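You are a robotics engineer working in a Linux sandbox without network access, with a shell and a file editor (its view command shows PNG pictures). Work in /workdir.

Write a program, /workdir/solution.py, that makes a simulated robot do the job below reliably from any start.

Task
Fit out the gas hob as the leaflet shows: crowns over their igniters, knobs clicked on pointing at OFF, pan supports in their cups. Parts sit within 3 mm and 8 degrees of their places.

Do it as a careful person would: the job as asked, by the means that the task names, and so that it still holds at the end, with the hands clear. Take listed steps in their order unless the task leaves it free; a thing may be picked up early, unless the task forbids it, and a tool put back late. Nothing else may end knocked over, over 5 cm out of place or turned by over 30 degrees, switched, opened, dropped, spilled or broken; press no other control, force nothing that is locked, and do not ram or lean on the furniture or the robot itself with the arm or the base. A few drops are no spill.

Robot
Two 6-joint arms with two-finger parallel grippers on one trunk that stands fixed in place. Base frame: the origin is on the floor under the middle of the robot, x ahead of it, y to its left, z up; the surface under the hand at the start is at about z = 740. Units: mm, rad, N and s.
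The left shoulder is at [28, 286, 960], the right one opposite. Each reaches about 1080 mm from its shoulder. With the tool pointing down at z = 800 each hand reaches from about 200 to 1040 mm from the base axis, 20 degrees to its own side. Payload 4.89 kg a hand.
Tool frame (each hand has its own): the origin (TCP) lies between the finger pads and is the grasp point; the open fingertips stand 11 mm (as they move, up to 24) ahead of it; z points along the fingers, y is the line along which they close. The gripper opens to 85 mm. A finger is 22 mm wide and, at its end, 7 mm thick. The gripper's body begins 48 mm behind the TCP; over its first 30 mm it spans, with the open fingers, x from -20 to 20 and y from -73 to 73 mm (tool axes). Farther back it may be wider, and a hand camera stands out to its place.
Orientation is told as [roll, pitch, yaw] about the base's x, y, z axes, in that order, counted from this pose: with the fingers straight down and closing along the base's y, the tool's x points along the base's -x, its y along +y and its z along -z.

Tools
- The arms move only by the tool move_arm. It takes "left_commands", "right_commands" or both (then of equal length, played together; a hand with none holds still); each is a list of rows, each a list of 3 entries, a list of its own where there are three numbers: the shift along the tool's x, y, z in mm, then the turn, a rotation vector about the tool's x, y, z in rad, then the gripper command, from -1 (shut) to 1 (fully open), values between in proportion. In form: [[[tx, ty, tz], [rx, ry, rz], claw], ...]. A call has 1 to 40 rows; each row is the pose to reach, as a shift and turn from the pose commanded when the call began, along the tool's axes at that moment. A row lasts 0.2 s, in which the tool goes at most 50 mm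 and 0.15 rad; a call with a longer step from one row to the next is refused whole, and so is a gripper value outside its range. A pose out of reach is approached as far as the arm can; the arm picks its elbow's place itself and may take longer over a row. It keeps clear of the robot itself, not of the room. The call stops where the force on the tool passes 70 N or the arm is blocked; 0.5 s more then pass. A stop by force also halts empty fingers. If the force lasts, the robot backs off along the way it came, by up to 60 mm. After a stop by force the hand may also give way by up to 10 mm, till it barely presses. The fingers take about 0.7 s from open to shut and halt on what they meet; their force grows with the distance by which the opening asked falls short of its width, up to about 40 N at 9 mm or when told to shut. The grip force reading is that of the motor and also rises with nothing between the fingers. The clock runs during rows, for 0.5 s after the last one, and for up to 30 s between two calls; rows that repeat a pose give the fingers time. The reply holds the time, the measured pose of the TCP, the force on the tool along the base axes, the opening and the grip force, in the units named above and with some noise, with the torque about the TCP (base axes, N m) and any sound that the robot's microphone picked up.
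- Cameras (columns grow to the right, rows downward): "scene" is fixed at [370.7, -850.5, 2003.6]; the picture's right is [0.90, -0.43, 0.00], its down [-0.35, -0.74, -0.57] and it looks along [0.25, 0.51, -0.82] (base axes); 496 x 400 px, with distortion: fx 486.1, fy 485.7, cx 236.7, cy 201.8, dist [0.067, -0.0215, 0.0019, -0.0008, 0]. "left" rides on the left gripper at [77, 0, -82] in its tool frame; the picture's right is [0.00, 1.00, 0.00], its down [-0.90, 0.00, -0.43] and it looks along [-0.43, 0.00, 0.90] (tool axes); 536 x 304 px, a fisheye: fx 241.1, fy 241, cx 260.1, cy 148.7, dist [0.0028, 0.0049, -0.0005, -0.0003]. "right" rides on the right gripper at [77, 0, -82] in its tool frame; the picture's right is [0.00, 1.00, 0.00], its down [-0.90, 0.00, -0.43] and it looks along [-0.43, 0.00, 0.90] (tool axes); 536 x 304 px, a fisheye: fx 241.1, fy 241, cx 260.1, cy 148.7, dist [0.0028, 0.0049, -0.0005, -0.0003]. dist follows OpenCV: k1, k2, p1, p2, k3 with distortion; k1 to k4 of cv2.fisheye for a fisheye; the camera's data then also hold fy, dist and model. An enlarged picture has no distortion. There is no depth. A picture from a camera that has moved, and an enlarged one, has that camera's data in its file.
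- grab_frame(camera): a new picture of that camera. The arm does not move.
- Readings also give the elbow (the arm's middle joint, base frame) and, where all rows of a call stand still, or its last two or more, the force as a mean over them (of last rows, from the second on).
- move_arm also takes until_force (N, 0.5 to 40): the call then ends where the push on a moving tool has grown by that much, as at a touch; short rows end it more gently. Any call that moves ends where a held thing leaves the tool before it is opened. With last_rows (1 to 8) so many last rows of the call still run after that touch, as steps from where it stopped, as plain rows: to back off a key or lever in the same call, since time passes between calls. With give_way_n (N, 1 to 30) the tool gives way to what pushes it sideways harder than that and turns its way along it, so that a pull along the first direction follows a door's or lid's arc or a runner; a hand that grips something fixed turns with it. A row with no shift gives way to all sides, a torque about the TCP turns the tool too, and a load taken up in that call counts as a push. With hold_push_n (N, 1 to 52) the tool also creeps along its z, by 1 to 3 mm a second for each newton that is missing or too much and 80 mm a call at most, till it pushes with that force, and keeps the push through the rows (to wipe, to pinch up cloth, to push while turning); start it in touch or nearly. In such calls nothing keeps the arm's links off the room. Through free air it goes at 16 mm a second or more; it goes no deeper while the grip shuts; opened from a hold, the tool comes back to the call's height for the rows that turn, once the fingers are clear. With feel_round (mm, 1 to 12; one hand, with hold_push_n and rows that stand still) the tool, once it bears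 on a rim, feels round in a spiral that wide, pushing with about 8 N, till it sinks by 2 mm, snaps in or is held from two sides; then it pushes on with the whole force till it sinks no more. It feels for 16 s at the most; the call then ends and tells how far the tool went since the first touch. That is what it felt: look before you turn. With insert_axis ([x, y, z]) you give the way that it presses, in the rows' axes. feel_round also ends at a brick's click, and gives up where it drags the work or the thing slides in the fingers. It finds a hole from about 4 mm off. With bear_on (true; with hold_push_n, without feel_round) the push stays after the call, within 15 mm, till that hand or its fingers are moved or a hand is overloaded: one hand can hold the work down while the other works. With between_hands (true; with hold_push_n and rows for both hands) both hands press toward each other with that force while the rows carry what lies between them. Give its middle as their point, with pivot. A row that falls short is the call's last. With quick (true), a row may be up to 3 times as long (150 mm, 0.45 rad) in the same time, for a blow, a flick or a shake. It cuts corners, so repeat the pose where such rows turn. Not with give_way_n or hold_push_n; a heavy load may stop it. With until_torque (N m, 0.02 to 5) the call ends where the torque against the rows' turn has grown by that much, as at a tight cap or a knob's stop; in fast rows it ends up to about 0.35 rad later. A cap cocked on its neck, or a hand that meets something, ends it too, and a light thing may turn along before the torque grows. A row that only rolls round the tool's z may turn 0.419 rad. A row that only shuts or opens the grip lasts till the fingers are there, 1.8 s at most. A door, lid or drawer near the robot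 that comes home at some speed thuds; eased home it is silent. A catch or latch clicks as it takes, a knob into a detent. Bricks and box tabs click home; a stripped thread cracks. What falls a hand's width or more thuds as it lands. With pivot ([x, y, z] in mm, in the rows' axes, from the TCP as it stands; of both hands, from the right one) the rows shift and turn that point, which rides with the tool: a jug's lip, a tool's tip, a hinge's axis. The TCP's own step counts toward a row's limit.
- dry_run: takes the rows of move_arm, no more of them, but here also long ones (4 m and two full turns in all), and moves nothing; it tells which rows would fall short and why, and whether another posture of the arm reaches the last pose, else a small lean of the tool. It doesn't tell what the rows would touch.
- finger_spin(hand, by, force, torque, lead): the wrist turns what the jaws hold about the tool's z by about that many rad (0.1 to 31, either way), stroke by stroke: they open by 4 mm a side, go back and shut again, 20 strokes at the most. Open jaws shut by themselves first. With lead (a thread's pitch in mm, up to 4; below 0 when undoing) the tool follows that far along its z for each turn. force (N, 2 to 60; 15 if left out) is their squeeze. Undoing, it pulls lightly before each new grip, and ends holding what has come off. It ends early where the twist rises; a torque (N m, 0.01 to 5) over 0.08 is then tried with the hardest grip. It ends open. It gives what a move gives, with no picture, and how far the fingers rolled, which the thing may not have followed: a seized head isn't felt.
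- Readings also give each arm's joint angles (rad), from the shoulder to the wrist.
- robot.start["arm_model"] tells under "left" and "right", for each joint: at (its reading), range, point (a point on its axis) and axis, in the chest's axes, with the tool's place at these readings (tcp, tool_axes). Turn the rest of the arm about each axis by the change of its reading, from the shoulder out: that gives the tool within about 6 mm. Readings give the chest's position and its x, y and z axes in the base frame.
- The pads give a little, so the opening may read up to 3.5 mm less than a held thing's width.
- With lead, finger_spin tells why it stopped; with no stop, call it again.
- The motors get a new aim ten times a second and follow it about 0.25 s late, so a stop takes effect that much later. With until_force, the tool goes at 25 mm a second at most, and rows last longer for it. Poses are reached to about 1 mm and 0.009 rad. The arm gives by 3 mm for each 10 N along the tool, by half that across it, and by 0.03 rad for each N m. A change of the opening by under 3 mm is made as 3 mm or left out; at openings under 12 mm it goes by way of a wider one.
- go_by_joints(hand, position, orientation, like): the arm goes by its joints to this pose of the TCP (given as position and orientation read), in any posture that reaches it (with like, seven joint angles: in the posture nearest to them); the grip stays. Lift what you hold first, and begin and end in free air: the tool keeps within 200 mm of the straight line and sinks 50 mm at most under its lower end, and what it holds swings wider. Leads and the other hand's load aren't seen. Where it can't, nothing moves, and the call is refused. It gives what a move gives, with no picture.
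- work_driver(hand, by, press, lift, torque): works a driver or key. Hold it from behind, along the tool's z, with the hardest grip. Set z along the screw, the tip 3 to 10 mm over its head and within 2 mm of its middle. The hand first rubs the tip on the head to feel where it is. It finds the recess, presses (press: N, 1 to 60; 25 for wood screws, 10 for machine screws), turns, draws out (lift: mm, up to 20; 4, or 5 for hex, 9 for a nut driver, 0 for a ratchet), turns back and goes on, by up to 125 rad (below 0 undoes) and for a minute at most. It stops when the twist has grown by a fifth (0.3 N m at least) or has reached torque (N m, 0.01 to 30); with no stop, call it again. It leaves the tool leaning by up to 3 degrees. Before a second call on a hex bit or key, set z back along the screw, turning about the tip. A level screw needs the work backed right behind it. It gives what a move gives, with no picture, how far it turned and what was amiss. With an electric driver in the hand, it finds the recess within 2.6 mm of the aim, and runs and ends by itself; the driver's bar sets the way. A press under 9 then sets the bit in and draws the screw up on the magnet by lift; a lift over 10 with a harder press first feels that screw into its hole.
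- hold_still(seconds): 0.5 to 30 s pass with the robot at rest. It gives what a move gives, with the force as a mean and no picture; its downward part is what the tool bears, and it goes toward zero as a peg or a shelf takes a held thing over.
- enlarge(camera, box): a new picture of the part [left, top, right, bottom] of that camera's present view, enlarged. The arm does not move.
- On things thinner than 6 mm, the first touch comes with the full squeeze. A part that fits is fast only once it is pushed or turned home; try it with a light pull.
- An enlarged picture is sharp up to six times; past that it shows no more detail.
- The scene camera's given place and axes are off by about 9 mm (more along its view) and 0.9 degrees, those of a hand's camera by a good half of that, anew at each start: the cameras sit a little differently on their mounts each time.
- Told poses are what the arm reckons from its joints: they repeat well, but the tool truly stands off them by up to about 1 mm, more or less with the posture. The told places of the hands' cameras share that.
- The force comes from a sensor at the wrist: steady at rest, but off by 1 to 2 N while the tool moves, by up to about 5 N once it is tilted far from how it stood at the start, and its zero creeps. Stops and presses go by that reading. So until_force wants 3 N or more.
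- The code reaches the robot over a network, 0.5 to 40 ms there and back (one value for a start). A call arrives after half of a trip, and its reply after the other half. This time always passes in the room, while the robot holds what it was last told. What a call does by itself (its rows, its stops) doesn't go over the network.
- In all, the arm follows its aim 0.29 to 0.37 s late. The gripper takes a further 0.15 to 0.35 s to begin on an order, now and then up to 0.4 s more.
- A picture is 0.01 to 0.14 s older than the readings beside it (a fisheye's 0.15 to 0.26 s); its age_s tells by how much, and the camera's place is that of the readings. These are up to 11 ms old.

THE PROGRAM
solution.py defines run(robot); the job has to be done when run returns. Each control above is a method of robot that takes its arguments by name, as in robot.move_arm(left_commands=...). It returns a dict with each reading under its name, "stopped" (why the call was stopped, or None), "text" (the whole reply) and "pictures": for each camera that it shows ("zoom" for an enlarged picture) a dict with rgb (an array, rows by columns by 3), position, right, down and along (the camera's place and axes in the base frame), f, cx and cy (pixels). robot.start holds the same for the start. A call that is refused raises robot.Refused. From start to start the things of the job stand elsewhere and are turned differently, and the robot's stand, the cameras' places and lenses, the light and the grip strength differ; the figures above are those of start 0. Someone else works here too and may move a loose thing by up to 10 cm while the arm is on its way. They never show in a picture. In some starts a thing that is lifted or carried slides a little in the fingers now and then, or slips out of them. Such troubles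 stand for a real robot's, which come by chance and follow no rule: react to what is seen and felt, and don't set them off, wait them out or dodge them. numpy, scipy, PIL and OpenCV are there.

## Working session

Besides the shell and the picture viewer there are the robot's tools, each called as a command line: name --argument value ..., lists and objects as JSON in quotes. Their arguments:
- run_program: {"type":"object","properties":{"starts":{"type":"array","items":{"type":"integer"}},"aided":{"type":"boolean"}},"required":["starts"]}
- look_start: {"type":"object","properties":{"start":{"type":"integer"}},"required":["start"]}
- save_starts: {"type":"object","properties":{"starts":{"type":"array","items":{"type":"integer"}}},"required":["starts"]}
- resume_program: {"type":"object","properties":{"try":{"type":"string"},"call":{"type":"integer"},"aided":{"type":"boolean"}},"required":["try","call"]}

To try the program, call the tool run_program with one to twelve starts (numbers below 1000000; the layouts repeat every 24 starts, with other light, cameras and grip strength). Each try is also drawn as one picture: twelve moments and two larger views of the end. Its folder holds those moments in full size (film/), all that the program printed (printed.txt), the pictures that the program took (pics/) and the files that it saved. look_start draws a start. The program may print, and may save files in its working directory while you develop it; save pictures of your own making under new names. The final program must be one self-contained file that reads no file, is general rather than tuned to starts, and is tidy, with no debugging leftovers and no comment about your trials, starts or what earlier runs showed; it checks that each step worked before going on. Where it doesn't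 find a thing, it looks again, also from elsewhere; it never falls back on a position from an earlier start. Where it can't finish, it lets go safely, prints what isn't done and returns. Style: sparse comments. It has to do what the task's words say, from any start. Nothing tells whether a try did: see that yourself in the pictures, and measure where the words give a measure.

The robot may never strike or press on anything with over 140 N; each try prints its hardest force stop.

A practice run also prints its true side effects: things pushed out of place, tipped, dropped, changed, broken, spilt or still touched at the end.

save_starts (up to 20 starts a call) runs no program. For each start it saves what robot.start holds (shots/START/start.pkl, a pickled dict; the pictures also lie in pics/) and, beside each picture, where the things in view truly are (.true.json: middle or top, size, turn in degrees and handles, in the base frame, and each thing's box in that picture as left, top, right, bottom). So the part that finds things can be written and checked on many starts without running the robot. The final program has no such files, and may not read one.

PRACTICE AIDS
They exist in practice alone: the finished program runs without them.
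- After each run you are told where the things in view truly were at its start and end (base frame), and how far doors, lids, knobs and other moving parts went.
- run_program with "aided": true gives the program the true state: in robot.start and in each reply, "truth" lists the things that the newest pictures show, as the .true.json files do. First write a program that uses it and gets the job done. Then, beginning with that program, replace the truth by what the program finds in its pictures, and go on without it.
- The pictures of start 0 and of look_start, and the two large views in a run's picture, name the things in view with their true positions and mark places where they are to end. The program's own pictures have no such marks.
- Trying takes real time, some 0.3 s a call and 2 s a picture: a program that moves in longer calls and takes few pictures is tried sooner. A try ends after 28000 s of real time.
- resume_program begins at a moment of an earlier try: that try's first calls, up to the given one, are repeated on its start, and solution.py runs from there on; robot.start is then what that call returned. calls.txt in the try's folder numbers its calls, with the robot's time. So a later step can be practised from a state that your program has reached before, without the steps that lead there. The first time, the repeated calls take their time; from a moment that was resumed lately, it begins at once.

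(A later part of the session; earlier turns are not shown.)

```bash
cd /workdir; cat dev/p1_models.py
```

```text
"""Fits out a gas hob in the leaflet's order: crowns, caps, bezels, knobs, pan supports.

Poses are 4x4 matrices in mm. A part's frame lies under its middle with z up; the hob's
frame lies in the middle of its plate with x pointing from the knobs to the burners.
"""
from contextlib import suppress
from functools import cached_property, lru_cache
from itertools import product

import cv2
import numpy as np
from numpy.linalg import inv, norm
from scipy.spatial.transform import Rotation

PLATE_LEVEL, TABLE = 782.0, -42.4
BURNERS = {"large": (76.7, -108.1, 33.0), "medium": (136.5, 108.1, 27.0), "small": (-37.6, 108.1, 21.0)}
SPINDLES = [(-175.4, y) for y in (75.0, 0.0, -75.0)]
SUPPORTS = {"long": (49.4, 108.1, 166.7), "square": (76.8, -108.1, 86.1)}
SUPPORT_SIDE = 86.1
CUPS = [(x + a * half, y + b * SUPPORT_SIDE) for x, y, half in SUPPORTS.values() for a in (-1, 1) for b in (-1, 1)]

HOVER, STAND_OFF = 38.0, 70.0
YAWS = np.arange(-18, 18) * np.pi / 18
TILTS = (0, 0.15, 0.3, 0.42, 0.54, 0.64, 0.74, 0.84, -0.15, -0.3)
PLAIN, DARK, MARK = range(3)
FELL_SHORT = "it fell short"

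DOWN = np.diag([-1.0, 1.0, -1.0, 1.0])
CAMERA = np.array([[0, -0.9032, -0.4293, 77], [1, 0, 0, 0], [0, -0.4293, 0.9032, -82], [0, 0, 0, 1]])


# ---------------------------------------------------------------- geometry

def frame(shift=(0, 0, 0), turn=(0, 0, 0)):
    pose = np.eye(4)
    pose[:3, :3] = Rotation.from_rotvec(turn).as_matrix()
    pose[:3, 3] = shift
    return pose


def spin(angle):
    return frame(turn=(0, 0, angle))


def raised(pose, height):
    return frame((0, 0, height)) @ pose


def apply(pose, points):
    return np.asarray(points, float) @ pose[:3, :3].T + pose[:3, 3]


def turn_of(pose):
    return Rotation.from_matrix(pose[:3, :3]).as_rotvec()


def yaw_of(pose):
    return np.arctan2(pose[1, 0], pose[0, 0])


def tilt_of(pose):
    return np.arccos(np.clip(pose[2, 2], -1, 1))


def blend(a, b, share):
    step = inv(a) @ b
    return a @ frame(step[:3, 3] * share, turn_of(step) * share)


def gap(a, b):
    return norm(a[:3, 3] - b[:3, 3]), norm(turn_of(inv(a) @ b))


def unit(vectors):
    return vectors / (norm(vectors, axis=-1, keepdims=True) + 1e-9)


class Shape:
    """Upright tubes and boxes, and points along the edges that a picture shows of them.

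    A DARK edge counts only where it is the outline, and is darker on its inner side; a MARK is brighter on its left.
    """

    def __init__(self):
        self.tubes, self.boxes, self.pins = [], [], []
        self.points, self.tangents, self.looks = np.zeros((0, 3)), np.zeros((0, 3)), np.zeros(0, int)

    def add_edge(self, points, tangents, look):
        self.points = np.vstack([self.points, points])
        self.tangents = np.vstack([self.tangents, tangents])
        self.looks = np.r_[self.looks, [look] * len(points)]

    def circle(self, x, y, z, r, look=PLAIN, count=None):
        a = np.linspace(0, 2 * np.pi, count or int(16 + 1.6 * r), endpoint=False) + 0.03
        self.add_edge(np.c_[x + r * np.cos(a), y + r * np.sin(a), z + 0 * a], np.c_[-np.sin(a), np.cos(a), 0 * a], look)

    def line(self, start, end, look=PLAIN, pitch=2.0):
        along = np.subtract(end, start, dtype=float)
        count = max(2, int(norm(along) / pitch))
        self.add_edge(start + (np.arange(count)[:, None] + 0.5) / count * along, np.tile(unit(along), (count, 1)), look)

    def tube(self, x, y, inner, outer, low, high):
        self.tubes.append((x, y, inner, outer, low, high))

    def box(self, a, b):
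        self.boxes.append((np.minimum(a, b), np.maximum(a, b)))

    def drum(self, x, y, r, low, high, look, inner=0):
        self.tube(x, y, inner, r, low, high)
        self.circle(x, y, low, r, look)
        self.circle(x, y, high, r, look)

    def pin(self, x, y, r, low, high, look):
        self.tube(x, y, 0, r, low, high)
        self.pins.append((x, y, r, low + 2, high - 1, look))

    def bar(self, a, b, pitch):
        self.box(a, b)
        for z in (a[2], b[2]):
            corners = [(a[0], a[1], z), (b[0], a[1], z), (b[0], b[1], z), (a[0], b[1], z)]
            for k in range(4):
                self.line(corners[k - 1], corners[k], DARK, pitch)

    def edges(self, eye):
        points, tangents, looks = [self.points], [self.tangents], [self.looks]
        for x, y, r, low, high, look in self.pins:
            bearing = np.arctan2(eye[1] - y, eye[0] - x)
            spread = np.arccos(min(1, r / np.hypot(eye[0] - x, eye[1] - y)))
            for a in (bearing - spread, bearing + spread):
                points.append(np.linspace((x + r * np.cos(a), y + r * np.sin(a), low),
                                          (x + r * np.cos(a), y + r * np.sin(a), high), 8))
                tangents.append(np.tile((0.0, 0.0, 1.0), (8, 1)))
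                looks.append(np.full(8, look))
        return np.vstack(points), np.vstack(tangents), np.concatenate(looks)

    def hides(self, points, eye, slack=0.25):
        """Tells for each point whether a solid lies between it and the eye."""
        way = eye - points
        way[np.abs(way) < 1e-9] = 1e-9
        hidden = np.zeros(len(points), bool)
        for low, high in self.boxes:
            a, b = (low + slack - points) / way, (high - slack - points) / way
            hidden |= np.minimum(np.maximum(a, b).min(1), 1) > np.maximum(np.minimum(a, b).max(1), 0)
        flat = (way[:, :2] ** 2).sum(1)
        for x, y, inner, outer, low, high in self.tubes:
            offset = points[:, :2] - (x, y)
            middle = -(offset * way[:, :2]).sum(1) / flat
            miss = ((offset + middle[:, None] * way[:, :2]) ** 2).sum(1)
            a, b = (low + slack / 3 - points[:, 2]) / way[:, 2], (high - slack / 3 - points[:, 2]) / way[:, 2]
            enter, leave = np.maximum(np.minimum(a, b), 0), np.minimum(np.maximum(a, b), 1)
            chords = []
            for r in (outer - slack, inner and inner + slack):
                half = np.sqrt(np.maximum(r * r - miss, 0) / flat)
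                chords.append(np.maximum(np.minimum(leave, middle + half) - np.maximum(enter, middle - half), 0))
            hidden |= chords[0] - chords[1] > 1e-9
        return hidden

    def distance(self, points):
        """The least distance of the points from the solids."""
        least = np.inf
        for low, high in self.boxes:
            least = min(least, (np.maximum(np.maximum(low - points, points - high), 0) ** 2).sum(1).min())
        for x, y, _, outer, low, high in self.tubes:
            beside = np.maximum(np.hypot(points[:, 0] - x, points[:, 1] - y) - outer, 0)
            least = min(least, (beside ** 2 + np.maximum(np.maximum(low - points[:, 2], points[:, 2] - high), 0) ** 2).min())
        return np.sqrt(least)

    @cached_property
    def bounds(self):
        return self.skin.min(0), self.skin.max(0)

    @cached_property
    def skin(self):
        """Points spread over the solids' surfaces."""
        points = []
        for low, high in self.boxes:
            pitch = np.clip((high - low).min() / 2.5, 7, 18)
            grid = np.stack(np.meshgrid(*[np.linspace(a, b, int((b - a) / pitch) + 2) for a, b in zip(low, high)]), -1)
            points.append(grid[((grid == low) | (grid == high)).any(-1)])
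        for x, y, _, r, low, high in self.tubes:
            a, z = (v.ravel() for v in np.meshgrid(np.arange(16) * np.pi / 8, np.linspace(low, high, int((high - low) / 20) + 2)))
            points.append(np.c_[x + r * np.cos(a), y + r * np.sin(a), z])
        return np.vstack(points)


# ---------------------------------------------------------------- models

def hob_shape(with_seats):
    shape = Shape()
    for x, y in CUPS:
        shape.tube(x, y, 5.35, 8.95, 0, 3.0)
        shape.tube(x, y, 6.9, 8.95, 0, 4.75)
        for z, r in ((0, 8.95), (4.75, 8.95), (0, 5.35), (3.0, 5.35)):
            shape.circle(x, y, z, r, DARK)
    for x, y in SPINDLES:
        shape.drum(x, y, 8.95, 0, 6.2, DARK)
        shape.tube(x, y, 0, 7.4, 0, 7.8)
        shape.drum(x + 27, y, 2.2, -0.2, 0, DARK)
        if with_seats:
            shape.pin(x, y, 3, 8, 23, PLAIN)
            shape.circle(x, y, 24, 2)
        else:
            shape.tube(x, y, 0, 3.6, 0, 24)
    for x, y, r in BURNERS.values() if with_seats else ():
        shape.drum(x, y, r + 0.85, 0, 8, PLAIN, r - 3.6)
        shape.tube(x, y, r - 5.1, r + 0.85, 0, 6.5)
        for z, inner in ((8, r - 3.6), (6.5, r - 5.1), (0, r - 5.1)):
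            shape.circle(x, y, z, inner)
        shape.pin(x - r - 7.5, y, 2.7, 0, 19.5, PLAIN)
        shape.circle(x - r - 7.5, y, 23.1, 1)
    return shape


def crown_shape(r):
    shape = Shape()
    shape.tube(0, 0, r - 10.1, r - 5.5, 0, 7)
    shape.tube(0, 0, r - 10.1, r - 0.1, 7, 13)
    shape.tube(0, 0, r - 9.7, r - 0.4, 13, 20)
    shape.circle(0, 0, 20, r - 0.45, count=90)
    for z, radius in ((0, r - 10.1), (0, r - 7), (7, r - 0.1), (13, r - 10.1)):
        shape.circle(0, 0, z, radius)
    shape.drum(-r - 7.5, 0, 6.7, 7, 12, PLAIN, 3.6)
    for z in (7, 12):
        shape.circle(-r - 7.5, 0, z, 3.6)
    return shape


def cap_shape(r):
    shape = Shape()
    shape.tube(0, 0, 0, r - 12.5, 0, 8)
    shape.tube(0, 0, 0, 5, 8, 14)
    shape.drum(0, 0, r + 0.1, 8, 11.8, DARK)
    return shape


def bezel_shape():
    shape = Shape()
    shape.tube(0, 0, 9.4, 21, 1, 7)
    shape.drum(0, 0, 21, 0, 8, PLAIN, 10.4)
    for z, r in ((8, 10.4), (7, 9.4), (1, 9.4)):
        shape.circle(0, 0, z, r)
    return shape


def knob_shape():
    shape = Shape()
    shape.tube(0, 0, 0, 18, 0, 11.8)
    shape.circle(0, 0, 0, 18)
    shape.circle(0, 0, 0, 4.6, count=36)
    shape.circle(0, 0, 11.8, 18, DARK)
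    shape.bar((-17, -5.7, 11), (17, 5.7, 26), 2)
    shape.bar((-16.2, -4.7, 11), (16.2, 4.7, 27.8), 2)
    mark = [(4.9, -1.3, 28.1), (15.1, -1.3, 28.1), (15.1, 1.3, 28.1), (4.9, 1.3, 28.1)]
    for k in range(4):
        shape.line(mark[k - 1], mark[k], MARK, 0.8)
    return shape


def support_shape(half, burners):
    shape, side = Shape(), SUPPORT_SIDE
    for s in (-1, 1):
        shape.bar((s * half - 3.7, -side - 3.7, 31.3), (s * half + 3.7, side + 3.7, 39), 6)
        shape.bar((-half - 3.7, s * side - 3.7, 31.3), (half + 3.7, s * side + 3.7, 39), 6)
        shape.bar((s * (burners[-1] + 26.1), -3, 37), (s * (half + 2.8), 3, 46.7), 6)
        for x in burners:
            shape.bar((x - 3, s * 26.1, 37), (x + 3, s * (side + 2.8), 46.7), 6)
        for x in (-half, half):
            shape.pin(x, s * side, 4.35, 0, 31.3, DARK)
    if len(burners) > 1:
        shape.bar((-3.4, -side, 31.4), (3.4, side, 39), 6)
        shape.bar((burners[0] + 26.1, -3, 37), (burners[1] - 26.1, 3, 46.7), 6)
    return shape


def leaflet_shape():
    shape = Shape()
    shape.box((0, -205, 0), (190, 205, 2))
    shape.line((0, -205, 1), (0, 205, 1), pitch=14)
    for y in (-205, 205):
        shape.line((0, y, 2), (190, y, 2), pitch=10)
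        shape.line((0, y, 2), (144, y, 252), pitch=10)
    for z in range(0, 252, 12):
        shape.box((0.57 * (z + 12), -205, z), (0.57 * (z + 12) + 8, 205, z + 12))
    return shape


def carton_shape():
    shape = Shape()
    shape.box((0, -115, 0), (150, 115, 76))
    for z in (0, 76):
        shape.line((0, -115, z), (0, 115, z), pitch=8)
    for y in (-115, 115):
        shape.line((0, y, 76), (150, y, 76), pitch=8)
    return shape


def fingertip(opening):
    """How far the fingertips stand ahead of the TCP."""
    return 11.5 + 57.15 * (np.sqrt(1 - (opening / 114.3 - 0.095) ** 2) - 0.761)


@lru_cache(maxsize=None)
def gripper_shape(opening):
    shape, tip, pad = Shape(), fingertip(opening), opening / 2
    for s in (-1, 1):
        shape.box((-11.5, s * (pad - 0.5), tip - 38), (11.5, s * (pad + 7.5), tip))
        shape.box((-11.5, s * (pad + 5), tip - 55), (11.5, s * (pad + 17), tip - 12))
        shape.box((-20, s * (pad + 1), tip - 60), (20, s * (pad + 30), tip - 39))
        shape.box((-20, s * min(pad + 1, 12), -85), (20, s * (62 + pad / 4), tip - 56))
    shape.box((-38, -40, -150), (38, 40, -70))
    return shape


def solid_boxes(*corners):
    shape = Shape()
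    for a, b in zip(corners[::2], corners[1::2]):
        shape.box(a, b)
    return shape


class Kind:
    """A kind of part; turns tells how many ways round it fits (0: any), usual the share of its edges that shows."""

    def __init__(self, family, size, shape, radius, turns):
        self.family, self.name = family, f"{size} {family}".strip()
        self.shape, self.radius, self.turns = shape, radius, turns
        self.usual = 0.68 if family == "crown" else 0.88
        self.waist = {"crown": 13, "cap": 10.5, "bezel": 4, "knob": 6, "support": 35}[family]

    @cached_property
    def rests(self):
        """The ways in which it may lie after a fall, upright first; each is a list of poses, one for each roll."""
        over, side = (np.pi, [0]), (np.pi / 2, YAWS[::3])
        ways = {"crown": [over, side], "cap": [over], "knob": [over, side, (2.18, [np.pi / 2])]}.get(self.family, [])
        return [[self.toppled(tilt, roll) for roll in rolls] for tilt, rolls in [(0, [0])] + ways]

    def toppled(self, tilt, roll):
        pose = frame(turn=(0, tilt, 0)) @ frame((0, 0, -self.waist), (0, 0, roll))
        return raised(pose, -apply(pose, self.shape.skin)[:, 2].min())


HOB_MARKS, HOB = hob_shape(False), hob_shape(True)
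HOB_BODY = solid_boxes((-233, -235, TABLE), (265, 235, -1))
SIDE_WALL = solid_boxes((-700, 760, TABLE), (600, 1000, 700))
CAMERA_BODY = solid_boxes((35, -22, -125), (100, 22, -72), (-60, -18, -110), (-35, 18, -78))
LEAFLET, CARTON = leaflet_shape(), carton_shape()
CROWNS = {size: Kind("crown", size, crown_shape(r), r, 1) for size, (_, _, r) in BURNERS.items()}
CAPS = {size: Kind("cap", size, cap_shape(r + 2), r + 2, 0) for size, (_, _, r) in BURNERS.items()}
BEZEL, KNOB = Kind("bezel", "", bezel_shape(), 21, 0), Kind("knob", "", knob_shape(), 18, 1)
LONG = Kind("support", "long", support_shape(SUPPORTS["long"][2], (-87, 87)), 193, 2)
SQUARE = Kind("support", "square", support_shape(SUPPORTS["square"][2], (0,)), 128, 4)
ROUND_KINDS = [*CROWNS.values(), *CAPS.values(), BEZEL, KNOB]
```

```bash
cd /workdir; cat dev/p2_vision.py
```

```text
# ---------------------------------------------------------------- pictures

class View:
    """A picture of a hand camera; lens holds that camera's place on its mount and its scale error."""

    def __init__(self, picture, lens, opening):
        self.picture, self.lens, self.gripper = picture, lens, gripper_shape(round(opening))
        self.opening = opening  #D
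        self.told = frame(picture["position"])
        self.told[:3, :3] = Rotation.from_matrix(np.c_[picture["right"], picture["down"], picture["along"]]).as_matrix()
        self.tool = self.told @ inv(CAMERA)
        self.image = np.sqrt(np.asarray(picture["rgb"], np.float32) + 4)
        self.gradient, self.fields = gradients(self.image, 1.0), {}

    @property
    def pose(self):
        return self.told @ frame(self.lens[:3], self.lens[3:6])

    def project(self, points):
        return project(self.picture, points, 1 + self.lens[6])

    def clear(self, points, margin=5):
        """Tells which points (camera frame) lie in the picture and clear of the fingers."""
        height, width = self.image.shape[:2]
        u, v = self.project(points).T
        seen = (u > margin) & (u < width - 1 - margin) & (v > margin) & (v < height - 1 - margin)
        seen &= unit(points)[:, 2] > 0.5
        mount = inv(self.tool) @ self.pose
        seen[seen] = ~self.gripper.hides(apply(mount, points[seen]), mount[:3, 3])
        return seen

    def edges(self, shape, pose, others=()):
        """The visible edge points of a shape and their tangents, with their pixels, normals and signs of contrast."""
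        local = inv(self.pose) @ pose
        eye = inv(local)[:3, 3]
        points, tangents, looks = shape.edges(eye)
        keep = np.flatnonzero(self.clear(apply(local, points)))
        keep = keep[~shape.hides(points[keep], eye)]
        for other, place in others:
            into = inv(place) @ pose
            keep = keep[~other.hides(apply(into, points[keep]), apply(into, eye), -0.3)]
        points, tangents, dark, marked = points[keep], tangents[keep], looks[keep] == DARK, looks[keep] == MARK
        across = np.cross(unit(points - eye), tangents)
        keep = norm(across, axis=1) > 0.3
        across = 0.4 * unit(across)
        pixels = self.project(apply(local, points))
        along = unit(self.project(apply(local, points + 0.2 * tangents)) - pixels)
        normals, signs = np.c_[-along[:, 1], along[:, 0]], -1.0 * marked
        if dark.any():
            ahead, behind = (shape.hides(eye + 1.5 * (points + s * across - eye), eye, 0) for s in (1, -1))
            keep &= ~dark | (ahead != behind)
            side = np.sign(((self.project(apply(local, points + across)) - pixels) * normals).sum(1))
            signs += dark * side * np.where(ahead, -1, 1)
        return points[keep], tangents[keep], pixels[keep], normals[keep], signs[keep]

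    def nearest_edges(self, pixels, normals, signs, reach):
        """Searches along each normal; gives the offset of the best edge and its strength."""
        steps = np.arange(-np.ceil(reach) - 1, np.ceil(reach) + 1.1, 0.5)
        u, v = ((pixels[:, k, None] + steps * normals[:, k, None]).astype(np.float32) for k in (0, 1))
        gu, gv = (cv2.remap(g, u, v, cv2.INTER_CUBIC) for g in self.gradient)
        nu, nv = normals[:, 0, None, None], normals[:, 1, None, None]
        across = gu * nu + gv * nv
        size = norm(across, axis=2) * (across.sum(2) * signs[:, None] >= 0)
        inner = size[:, 1:-1]
        peaks = (inner >= size[:, :-2]) & (inner > size[:, 2:]) & (inner > 1.5 * norm(gu * nv - gv * nu, axis=2)[:, 1:-1])
        score = peaks * np.minimum(inner, 1 + 0.2 * inner) * np.exp(-(steps[1:-1] / reach) ** 2)
        best, rows = score.argmax(1) + 1, np.arange(len(pixels))
        before, peak, after = size[rows, best - 1], size[rows, best], size[rows, best + 1]
        offsets = steps[best] + np.clip(0.25 * (before - after) / np.minimum(before - 2 * peak + after, -1e-6), -0.5, 0.5)
        return offsets, peak * (score.max(1) > 0)

    def field(self, step):
        if step not in self.fields:
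            small = cv2.resize(self.image, None, fx=1 / step, fy=1 / step, interpolation=cv2.INTER_AREA)
            self.fields[step] = edge_field(*gradients(small, 1.0), 0.5)
        return self.fields[step]

    def colours(self, points):
        pixels = self.project(apply(inv(self.pose), points)).astype(np.float32)
        return cv2.remap(self.image, pixels[None], None, cv2.INTER_LINEAR, borderMode=cv2.BORDER_REPLICATE)[0]

    def best_shift(self, pixels, normals, signs, span):
        """The shift in pixels, within the span, that lays edge points best on the picture's edges, and its score."""
        step = int(np.clip(span / 12, 1, 4))
        cells = int(min(span / step, 60)) + 1
        field = cv2.copyMakeBorder(self.field(step), *[cells + 1] * 4, cv2.BORDER_CONSTANT)
        nu, nv = normals.T
        weights = np.c_[nu * nu - nv * nv, 2 * nu * nv, signs * nu, signs * nv] / (1 + np.abs(signs))[:, None]
        places = np.rint((pixels + 0.5) / step + 0.5).astype(int)
        score = sum(field[v:v + 2 * cells + 1, u:u + 2 * cells + 1] @ w for (u, v), w in zip(places, weights.astype(np.float32)))
        _, best, _, at = cv2.minMaxLoc(score)
        return (np.array(at) - cells) * step, best / len(pixels)

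    def pixels_per_mm(self, pose, points):
        return self.picture["f"] / np.median(norm(apply(pose, points) - self.pose[:3, 3], axis=1))


def project(picture, points, scale=1.0):
    x, y, z = np.atleast_2d(points).T
    if picture.get("model") == "fisheye":
        r = np.hypot(x, y) + 1e-9
        angle = np.arctan2(r, z)
        gain = angle * np.polyval(np.r_[picture["dist"][::-1], 1], angle ** 2) / r
    else:
        gain = 1 / np.maximum(z, 1)
    return np.c_[picture["cx"] + scale * picture["f"] * gain * x,
                 picture["cy"] + scale * picture.get("fy", picture["f"]) * gain * y]


def gradients(image, blur):
    smooth = cv2.GaussianBlur(image, (0, 0), blur)
    return cv2.Sobel(smooth, cv2.CV_32F, 1, 0) / 8, cv2.Sobel(smooth, cv2.CV_32F, 0, 1) / 8


def edge_field(gu, gv, faint):
    """Per pixel: the edge's doubled direction, then the direction towards the brighter side."""
    power = (gu * gu + gv * gv).sum(2) + faint ** 2
    root = np.sqrt(3 * power)
    return np.dstack([(gu * gu - gv * gv).sum(2) / power, 2 * (gu * gv).sum(2) / power, gu.sum(2) / root, gv.sum(2) / root])


def adjust(views, shape, place, spread, reaches, others=()):
    """Finds the values x, within their spread, at which the shape at place(x, view number) meets the pictures' edges."""
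    spread = np.asarray(spread, float)
    x = np.zeros(len(spread))
    for reach in reaches:
        found = []
        for k, view in enumerate(views):
            pose = place(x, k)
            points, _, pixels, normals, signs = view.edges(shape, pose, others)
            if len(points) >= 8:
                span = max(reach * view.pixels_per_mm(pose, points), 1.5)
                if reach > 3:
                    shift, score = view.best_shift(pixels, normals, signs, span)
                    offsets, strength = normals @ shift, np.full(len(points), score)
                else:
                    offsets, strength = view.nearest_edges(pixels, normals, signs, span)
                good = strength > 0.12
                found.append((k, points[good], (pixels + offsets[:, None] * normals)[good], normals[good],
                              np.sqrt(np.minimum(strength[good] / 0.6, 1))))
        if sum(len(item[1]) for item in found) < 8:
            break

        def misses(values):
            parts = []
            for k, points, targets, normals, weights in found:
                pose = place(values, k)
                pixels = views[k].project(apply(inv(views[k].pose) @ pose, points))
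                parts.append(weights * ((pixels - targets) * normals).sum(1))
            return np.concatenate(parts)

        miss = misses(x)
        slopes = np.stack([(misses(x + step) - miss) / 1e-3 for step in np.diag(spread * 1e-3)], 1)
        for _ in range(4):
            weights = 0.25 / (1 + (miss / max(0.5, 1.5 * np.median(np.abs(miss)))) ** 2)
            x = x - spread * np.linalg.solve(slopes.T @ (slopes * weights[:, None]) + np.eye(len(x)),
                                             slopes.T @ (weights * miss) + x / spread)
            miss = misses(x)
    place(x, 0)
    return x


def agreement(views, shape, pose, others=()):
    """The share of the shape's visible edges that the pictures show."""
    hits = []
    for view in views:
        points, _, pixels, normals, signs = view.edges(shape, pose, others)
        if len(points):
            near = max(1.0, 0.35 * view.pixels_per_mm(pose, points))
            offsets, strength = view.nearest_edges(pixels, normals, signs, 1.5 * near)
            hits.extend((np.abs(offsets) < near) * np.clip(strength / 0.15 - 0.7, 0, 1))
    return float(np.mean(hits)) if len(hits) >= 20 else 0.0


def plan_view(view, plane, xs, ys):
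    """The picture as seen from above on a plane's grid (rows along y), and where it is valid."""
    local = inv(view.pose) @ plane

    def grid(step):
        x, y = np.meshgrid(xs[::step], ys[::step])
        return apply(local, np.c_[x.ravel(), y.ravel(), np.zeros(x.size)]), x.shape

    points, size = grid(1)
    pixels = view.project(points).astype(np.float32).reshape(*size, 2)
    coarse, small = grid(4)
    valid = cv2.erode(view.clear(coarse, 2).reshape(small).astype(np.uint8), np.ones((3, 3), np.uint8))
    return cv2.remap(view.image, pixels, None, cv2.INTER_LINEAR), cv2.resize(valid, size[::-1], interpolation=cv2.INTER_NEAREST)


def peaks_of(score, apart, least, count):
    tops = (score >= cv2.dilate(score, np.ones((2 * apart + 1,) * 2, np.uint8))) & (score > least)
    rows, columns = np.nonzero(tops)
    order = np.argsort(-score[rows, columns])[:count]
    return rows[order], columns[order]


def spot_hob(view, level):
    """Matches the dark cups and spindle bosses; gives the hob's rough pose and how many of them agree."""
    xs, ys = (view.pose[k, 3] + np.arange(-500, 600, 2.0) for k in (0, 1))
    image, valid = plan_view(view, frame((0, 0, level)), xs, ys)
    grey = cv2.GaussianBlur(image.mean(2), (0, 0), 1)
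    around = cv2.morphologyEx(grey, cv2.MORPH_CLOSE, cv2.getStructuringElement(cv2.MORPH_ELLIPSE, (19, 19)))
    dark = cv2.GaussianBlur(1 - grey / np.maximum(around, 1), (0, 0), 3)
    ring = np.zeros((25, 25), np.uint8)
    cv2.circle(ring, (12, 12), 11, 1)
    rows, columns = peaks_of((dark - cv2.dilate(dark, ring)) * valid, 6, 0.04, 30)
    spots = xs[columns] + 1j * ys[rows]
    marks = np.array(CUPS + SPINDLES) @ (1, 1j)
    best = None, 0
    for a, b in zip(*np.triu_indices(len(marks), 1)):
        turns = (spots[None, :] - spots[:, None]) / (marks[b] - marks[a])
        for i, j in zip(*np.nonzero(np.abs(np.abs(turns) - 1) < 0.07)):
            apart = np.abs((spots[i] + (marks - marks[a]) * turns[i, j])[:, None] - spots)
            near = apart.min(1) < 8
            if near.sum() > best[1]:
                mine, theirs = marks[near], spots[apart.argmin(1)[near]]
                angle = np.angle(((theirs - theirs.mean()) * np.conj(mine - mine.mean())).sum())
                middle = theirs.mean() - mine.mean() * np.exp(1j * angle)
                best = frame((middle.real, middle.imag, level), (0, 0, angle)), near.sum()
    return best


def calibrate(views, hob):
    """Fits the camera's place on its mount, and the hob's pose, to pairs of pictures from several sides."""
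    lens = views[0].lens
    stands = (len(views) + 1) // 2

    def place(x, k):
        lens[:] = x[:7]
        return frame(x[11:].reshape(-1, 3)[k // 2]) @ hob @ frame(x[7:10], (0, 0, x[10]))

    x = adjust(views, HOB_MARKS, place, [4, 4, 7] + [0.006] * 3 + [0.005, 15, 15, 10, 0.03] + [0.06] * 3 * stands,
               (28, 12, 6, 3, 1.5, 0.8, 0.5, 0.5))
    return hob @ frame(x[7:10], (0, 0, x[10])), [agreement([view], HOB_MARKS, place(x, k)) for k, view in enumerate(views)]


def ground_grid(view, level, pitch):
    """Grid lines round the place that the camera looks at, and the cells that it sees steeply enough."""
    eye = view.pose[:3, 3]
    reach = 1.15 * (eye[2] - level)
    xs, ys = (np.arange(eye[k] - reach, eye[k] + reach, pitch) for k in (0, 1))
    return xs, ys, np.hypot(*np.meshgrid(xs - eye[0], ys - eye[1])) < reach


def yellowness(colours):
    return (colours[..., 1] - colours[..., 2]) / np.maximum(colours[..., 0], 4)


def round_spots(view, level):
    """Places on a level where the picture shows something round or made of brass, with their scores."""
    pitch = 1.5
    xs, ys, steep = ground_grid(view, level, pitch)
    image, valid = plan_view(view, frame((0, 0, level)), xs, ys)
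    field = edge_field(*gradients(image, 1.0), 0.5) * valid[..., None]
    x, y = np.meshgrid(*[np.arange(-27, 28) * pitch] * 2)
    brass = cv2.GaussianBlur((yellowness(image) > 0.22) * valid * 1.0, (0, 0), 7)
    scores = [0.42 * np.tanh(brass / 0.08) + 0.02 * brass]
    for r in np.arange(17, 37, 2.0):
        ring = np.exp(-((np.hypot(x, y) - r) / pitch) ** 2) * np.exp(2j * np.arctan2(y, x))
        ring /= np.abs(ring).sum()
        scores.append(cv2.filter2D(field[..., 0], -1, ring.real) + cv2.filter2D(field[..., 1], -1, ring.imag))
    score = np.max(scores, 0) * valid * steep
    return [(xs[j], ys[i], score[i, j]) for i, j in zip(*peaks_of(score, 16, 0.3, 30))]


def scan(views, shape, poses, cell, seen_at=None, others=()):
    """Scores many poses of a shape at once, to within cell mm, by the edges visible at one pose, or else by all."""
    score, count = np.zeros(len(poses)), 1
    for view in views:
        points, tangents, signs = shape.points, shape.tangents, 0
        if seen_at is not None:
            points, tangents, _, _, signs = view.edges(shape, seen_at, others)
        if len(points) == 0:
            continue
        step = int(np.clip(round(cell * view.pixels_per_mm(poses[len(poses) // 2], points)), 1, 5))
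        local = inv(view.pose) @ np.array(poses)
        pixels, ahead = (view.project((p @ local[:, :3, :3].transpose(0, 2, 1) + local[:, None, :3, 3]).reshape(-1, 3))
                         for p in (points, points + 0.2 * tangents))
        nv, nu = (unit(ahead - pixels) * (1, -1)).reshape(len(poses), -1, 2).transpose(2, 0, 1)
        places = ((pixels + 0.5) / step - 0.5).astype(np.float32).reshape(len(poses), -1, 2)
        field = cv2.remap(view.field(step), places, None, cv2.INTER_LINEAR).transpose(2, 0, 1)
        match = field[0] * (nu * nu - nv * nv) + field[1] * 2 * nu * nv + signs * (field[2] * nu + field[3] * nv)
        score, count = score + np.maximum(match / (1 + np.abs(signs)), -0.1).sum(1), count + len(points)
    return score / count


def settle(views, shape, pose, spread, reaches, others=()):
    """Fits a pose; spread holds how far it may be off along and about the base's axes."""
    def place(x, _):
        return frame(pose[:3, 3] + x[:3], x[3:]) @ frame(-pose[:3, 3]) @ pose

    return place(adjust(views, shape, place, np.maximum(spread, 1e-4), reaches, others), 0)


def find_near(views, shape, pose, extent):
    """Searches a range of x, y and yaw round a pose for a large standing thing."""
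    for step in (2, 1):
        pitch = np.array([2, 2, 0.01]) * step ** 2
        xs, ys, yaws = (np.arange(-e, e + p / 2, p) for e, p in zip(extent, pitch))
        turns = [spin(yaw) for yaw in yaws]
        poses = [shifted @ turn for shifted in [pose @ frame((x, y, 0)) for x in xs for y in ys] for turn in turns]
        scores = scan(views, shape, poses, 2 * step)
        pose, extent = poses[scores.argmax()], 1.5 * pitch
    return pose, scores.max()


def find_support(views, kind, level, hidden=()):
    """Matches a support's dark bars on a level; hidden lists shapes and poses that are not to be taken for it."""
    pitch, plane = 3.0, frame((0, 0, level + 39))
    eyes = np.array([view.pose[:2, 3] for view in views])
    xs, ys = (np.arange(eyes[:, k].min() - 420, eyes[:, k].max() + 420, pitch) for k in (0, 1))
    dark, count = np.zeros((2, len(ys), len(xs)), np.float32)
    for view in views:
        image, valid = plan_view(view, plane, xs, ys)
        valid = valid * (np.hypot(*np.meshgrid(xs - view.pose[0, 3], ys - view.pose[1, 3])) < 1.3 * (view.pose[2, 3] - level))
        grey = image.mean(2)
        around = cv2.morphologyEx(grey, cv2.MORPH_CLOSE, cv2.getStructuringElement(cv2.MORPH_ELLIPSE, (7, 7)))
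        dark += valid * np.clip((1 - grey / np.maximum(around, 1)) / 0.3, 0, 1)
        count += valid
    dark /= np.maximum(count, 1)

    def draw(canvas, shape, pose, origin, value, width):
        for low, high in shape.boxes:
            ends = (low + high) / 2 + np.outer((-0.5, 0.5), (high - low) * (high - low == (high - low).max()))
            a, b = np.rint(16 * (apply(pose, ends)[:, :2] - origin) / pitch).astype(int).tolist()
            cv2.line(canvas, a, b, value, width, shift=4)

    for shape, pose in hidden:
        draw(dark, shape, pose, (xs[0], ys[0]), 0, 6)
    dark = cv2.GaussianBlur(cv2.dilate(dark, np.ones((2, 2), np.uint8)), (0, 0), 0.8)
    best = 0, None
    for yaw in np.arange(0, 2 * np.pi / kind.turns, 0.04):
        bars = np.zeros((141, 141), np.float32)
        draw(bars, kind.shape, spin(yaw), (-70 * pitch,) * 2, 1, 1)
        _, score, _, (j, i) = cv2.minMaxLoc(cv2.filter2D(dark, -1, bars / bars.sum(), borderType=cv2.BORDER_CONSTANT))
        if score > best[0]:
            best = score, frame((xs[j], ys[i], level), (0, 0, yaw))
    return best


def locate(view, kind, starts, reach, tilt=0.0):
    """Finds a round part near the likeliest of some poses; with tilt, it may also lean and lie higher."""
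    def rough(pose):
        points, _, pixels, normals, signs = view.edges(kind.shape, pose)
        if len(points) < 20:
            return 0
        return view.best_shift(pixels, normals, signs, reach * view.pixels_per_mm(pose, points))[1]

    loose = 40 * tilt, tilt, tilt
    reaches = (reach, 2.5, 2.5, 2.5, 1.2, 1.2, 0.6) if tilt else (reach, 2.5, 1.2, 0.6)
    poses = [settle([view], kind.shape, start, (reach, reach, *loose, 0.1 * (len(starts) > 1)), reaches)
             for start in sorted(starts, key=rough)[-4:]]
    if kind.family == "crown":
        poses = [turn_to_eye([view], kind, pose, np.pi) for pose in poses]
    pose = max(poses, key=lambda p: agreement([view], kind.shape, p))
    return settle([view], kind.shape, pose, (1, 1, *np.divide(loose, 4), 0.05 * kind.turns), (1.2, 0.6, 0.5))


def turn_to_eye(views, kind, pose, reach):
    eye = Shape()
    for r in (3.6, 6.7):
        eye.circle(-kind.radius - 7.5, 0, 12 if apply(inv(pose), views[0].pose[:3, 3])[2] > 9 else 7, r)
    poses = [pose @ spin(yaw) for yaw in np.arange(-reach, reach, 0.012)]
    return poses[np.argmax(scan(views, eye, poses, 0.2) + scan(views, eye, poses, 0.6))]


def likeness(view, kind, pose):
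    """How well a picture bears out a round part at a pose, by its edges and its colour; about 1 for a full match."""
    def colours(radius, z):
        return view.colours(apply(pose, np.c_[radius * np.cos(YAWS), radius * np.sin(YAWS), z + 0 * YAWS]))

    fits = True
    if kind.family == "crown":
        fits = tilt_of(pose) > 2.5 or np.mean(yellowness(colours(kind.radius - 4.5, 17)) > 0.17) > 0.4
    elif kind is not BEZEL:
        rim, middle, ground = (np.median(colours(kind.radius * share, kind.waist)) for share in (0.7, 0.3, 1.8))
        fits = max(rim, middle) < 0.88 * ground
    return agreement([view], kind.shape, pose) / kind.usual * (1 if fits else 0.6)


def identify(view, guess, fallen=None):
    """The kind and pose of the round part that an enlarged picture shows near a guess, if any.

    A part of the fallen kind may also be toppled, or rest on something.
    """
    def fit(kind, rests, tilt=0.0):
        yaws = YAWS if kind is KNOB or abs(rests[0][2, 2]) < 0.9 else YAWS[::12 if kind.turns else 36]
        pose = locate(view, kind, [guess @ spin(yaw) @ rest for rest in rests for yaw in yaws], 10, tilt)
        sunk = apply(pose, kind.shape.skin)[:, 2].min() < guess[2, 3] - 4
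        doubt = (0.1 + 0.1 * (tilt_of(pose) > 1)) * bool(tilt) + sunk
        log("   fit", kind.name, tilt, tilt_of(pose), likeness(view, kind, pose) - doubt) if fallen is kind else 0  #D
        return likeness(view, kind, pose) - doubt, kind, pose

    postures = fallen.rests if fallen else []
    fits = [fit(kind, [np.eye(4)]) for kind in ROUND_KINDS] + [fit(fallen, rests) for rests in postures[1:]]
    if max(share for share, _, _ in fits) < 0.75:
        fits += [fit(fallen, rests, 0.2) for rests in postures]
    share, kind, pose = max(fits, key=lambda item: item[0])
    keep("spot", view, kind, pose, guess=guess)  #D
    log("spot", guess[:2, 3], kind.name, share, describe(pose))  #D
    return (kind, pose) if share > 0.72 else None


def find_held(views, kind, grip):
    """Finds a part between the pads, where it may have slid and pitched; gives its pose in the tool's frame."""
    pads = views[0].tool @ frame((0, 0, 12))
    local = inv(pads) @ views[0].tool @ grip
    pitch = 1.6 / min(kind.radius, 110)
    turns = [frame(turn=(0, angle, 0)) @ local for angle in np.arange(-7, 8) * pitch]
    shifts = [pads @ frame((x, 0, z)) for x in np.arange(-7, 8) * 1.6 for z in np.arange(-6, 7) * 1.6]
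    poses = [shift @ turn for shift in shifts for turn in turns]
    scores = scan(views, kind.shape, poses, 0.7, pads @ local)
    fits = []
    for start in [pads @ local] + [poses[k] for k in np.argsort(-scores)[:16:5]]:
        def place(x, _):
            return pads @ frame(x[:3], x[3:6]) @ inv(pads) @ start @ spin(x[6])

        spread = (1.5, 0.7, 1.5, 0.008, pitch, 0.008, 0.04 if kind.family == "crown" else 1e-4)
        pose = place(adjust(views, kind.shape, place, spread, (2, 1.2, 0.7, 0.5)), 0)
        fits.append((agreement(views, kind.shape, pose) + 0.04 * (not fits), pose))
    share, pose = max(fits, key=lambda fit: fit[0])
    if kind.family == "crown":
        pose = settle(views, kind.shape, turn_to_eye(views, kind, pose, 0.25), (0, 0, 0, 0, 0, 0.03), (0.7, 0.5))
    return inv(views[0].tool) @ pose, share
```

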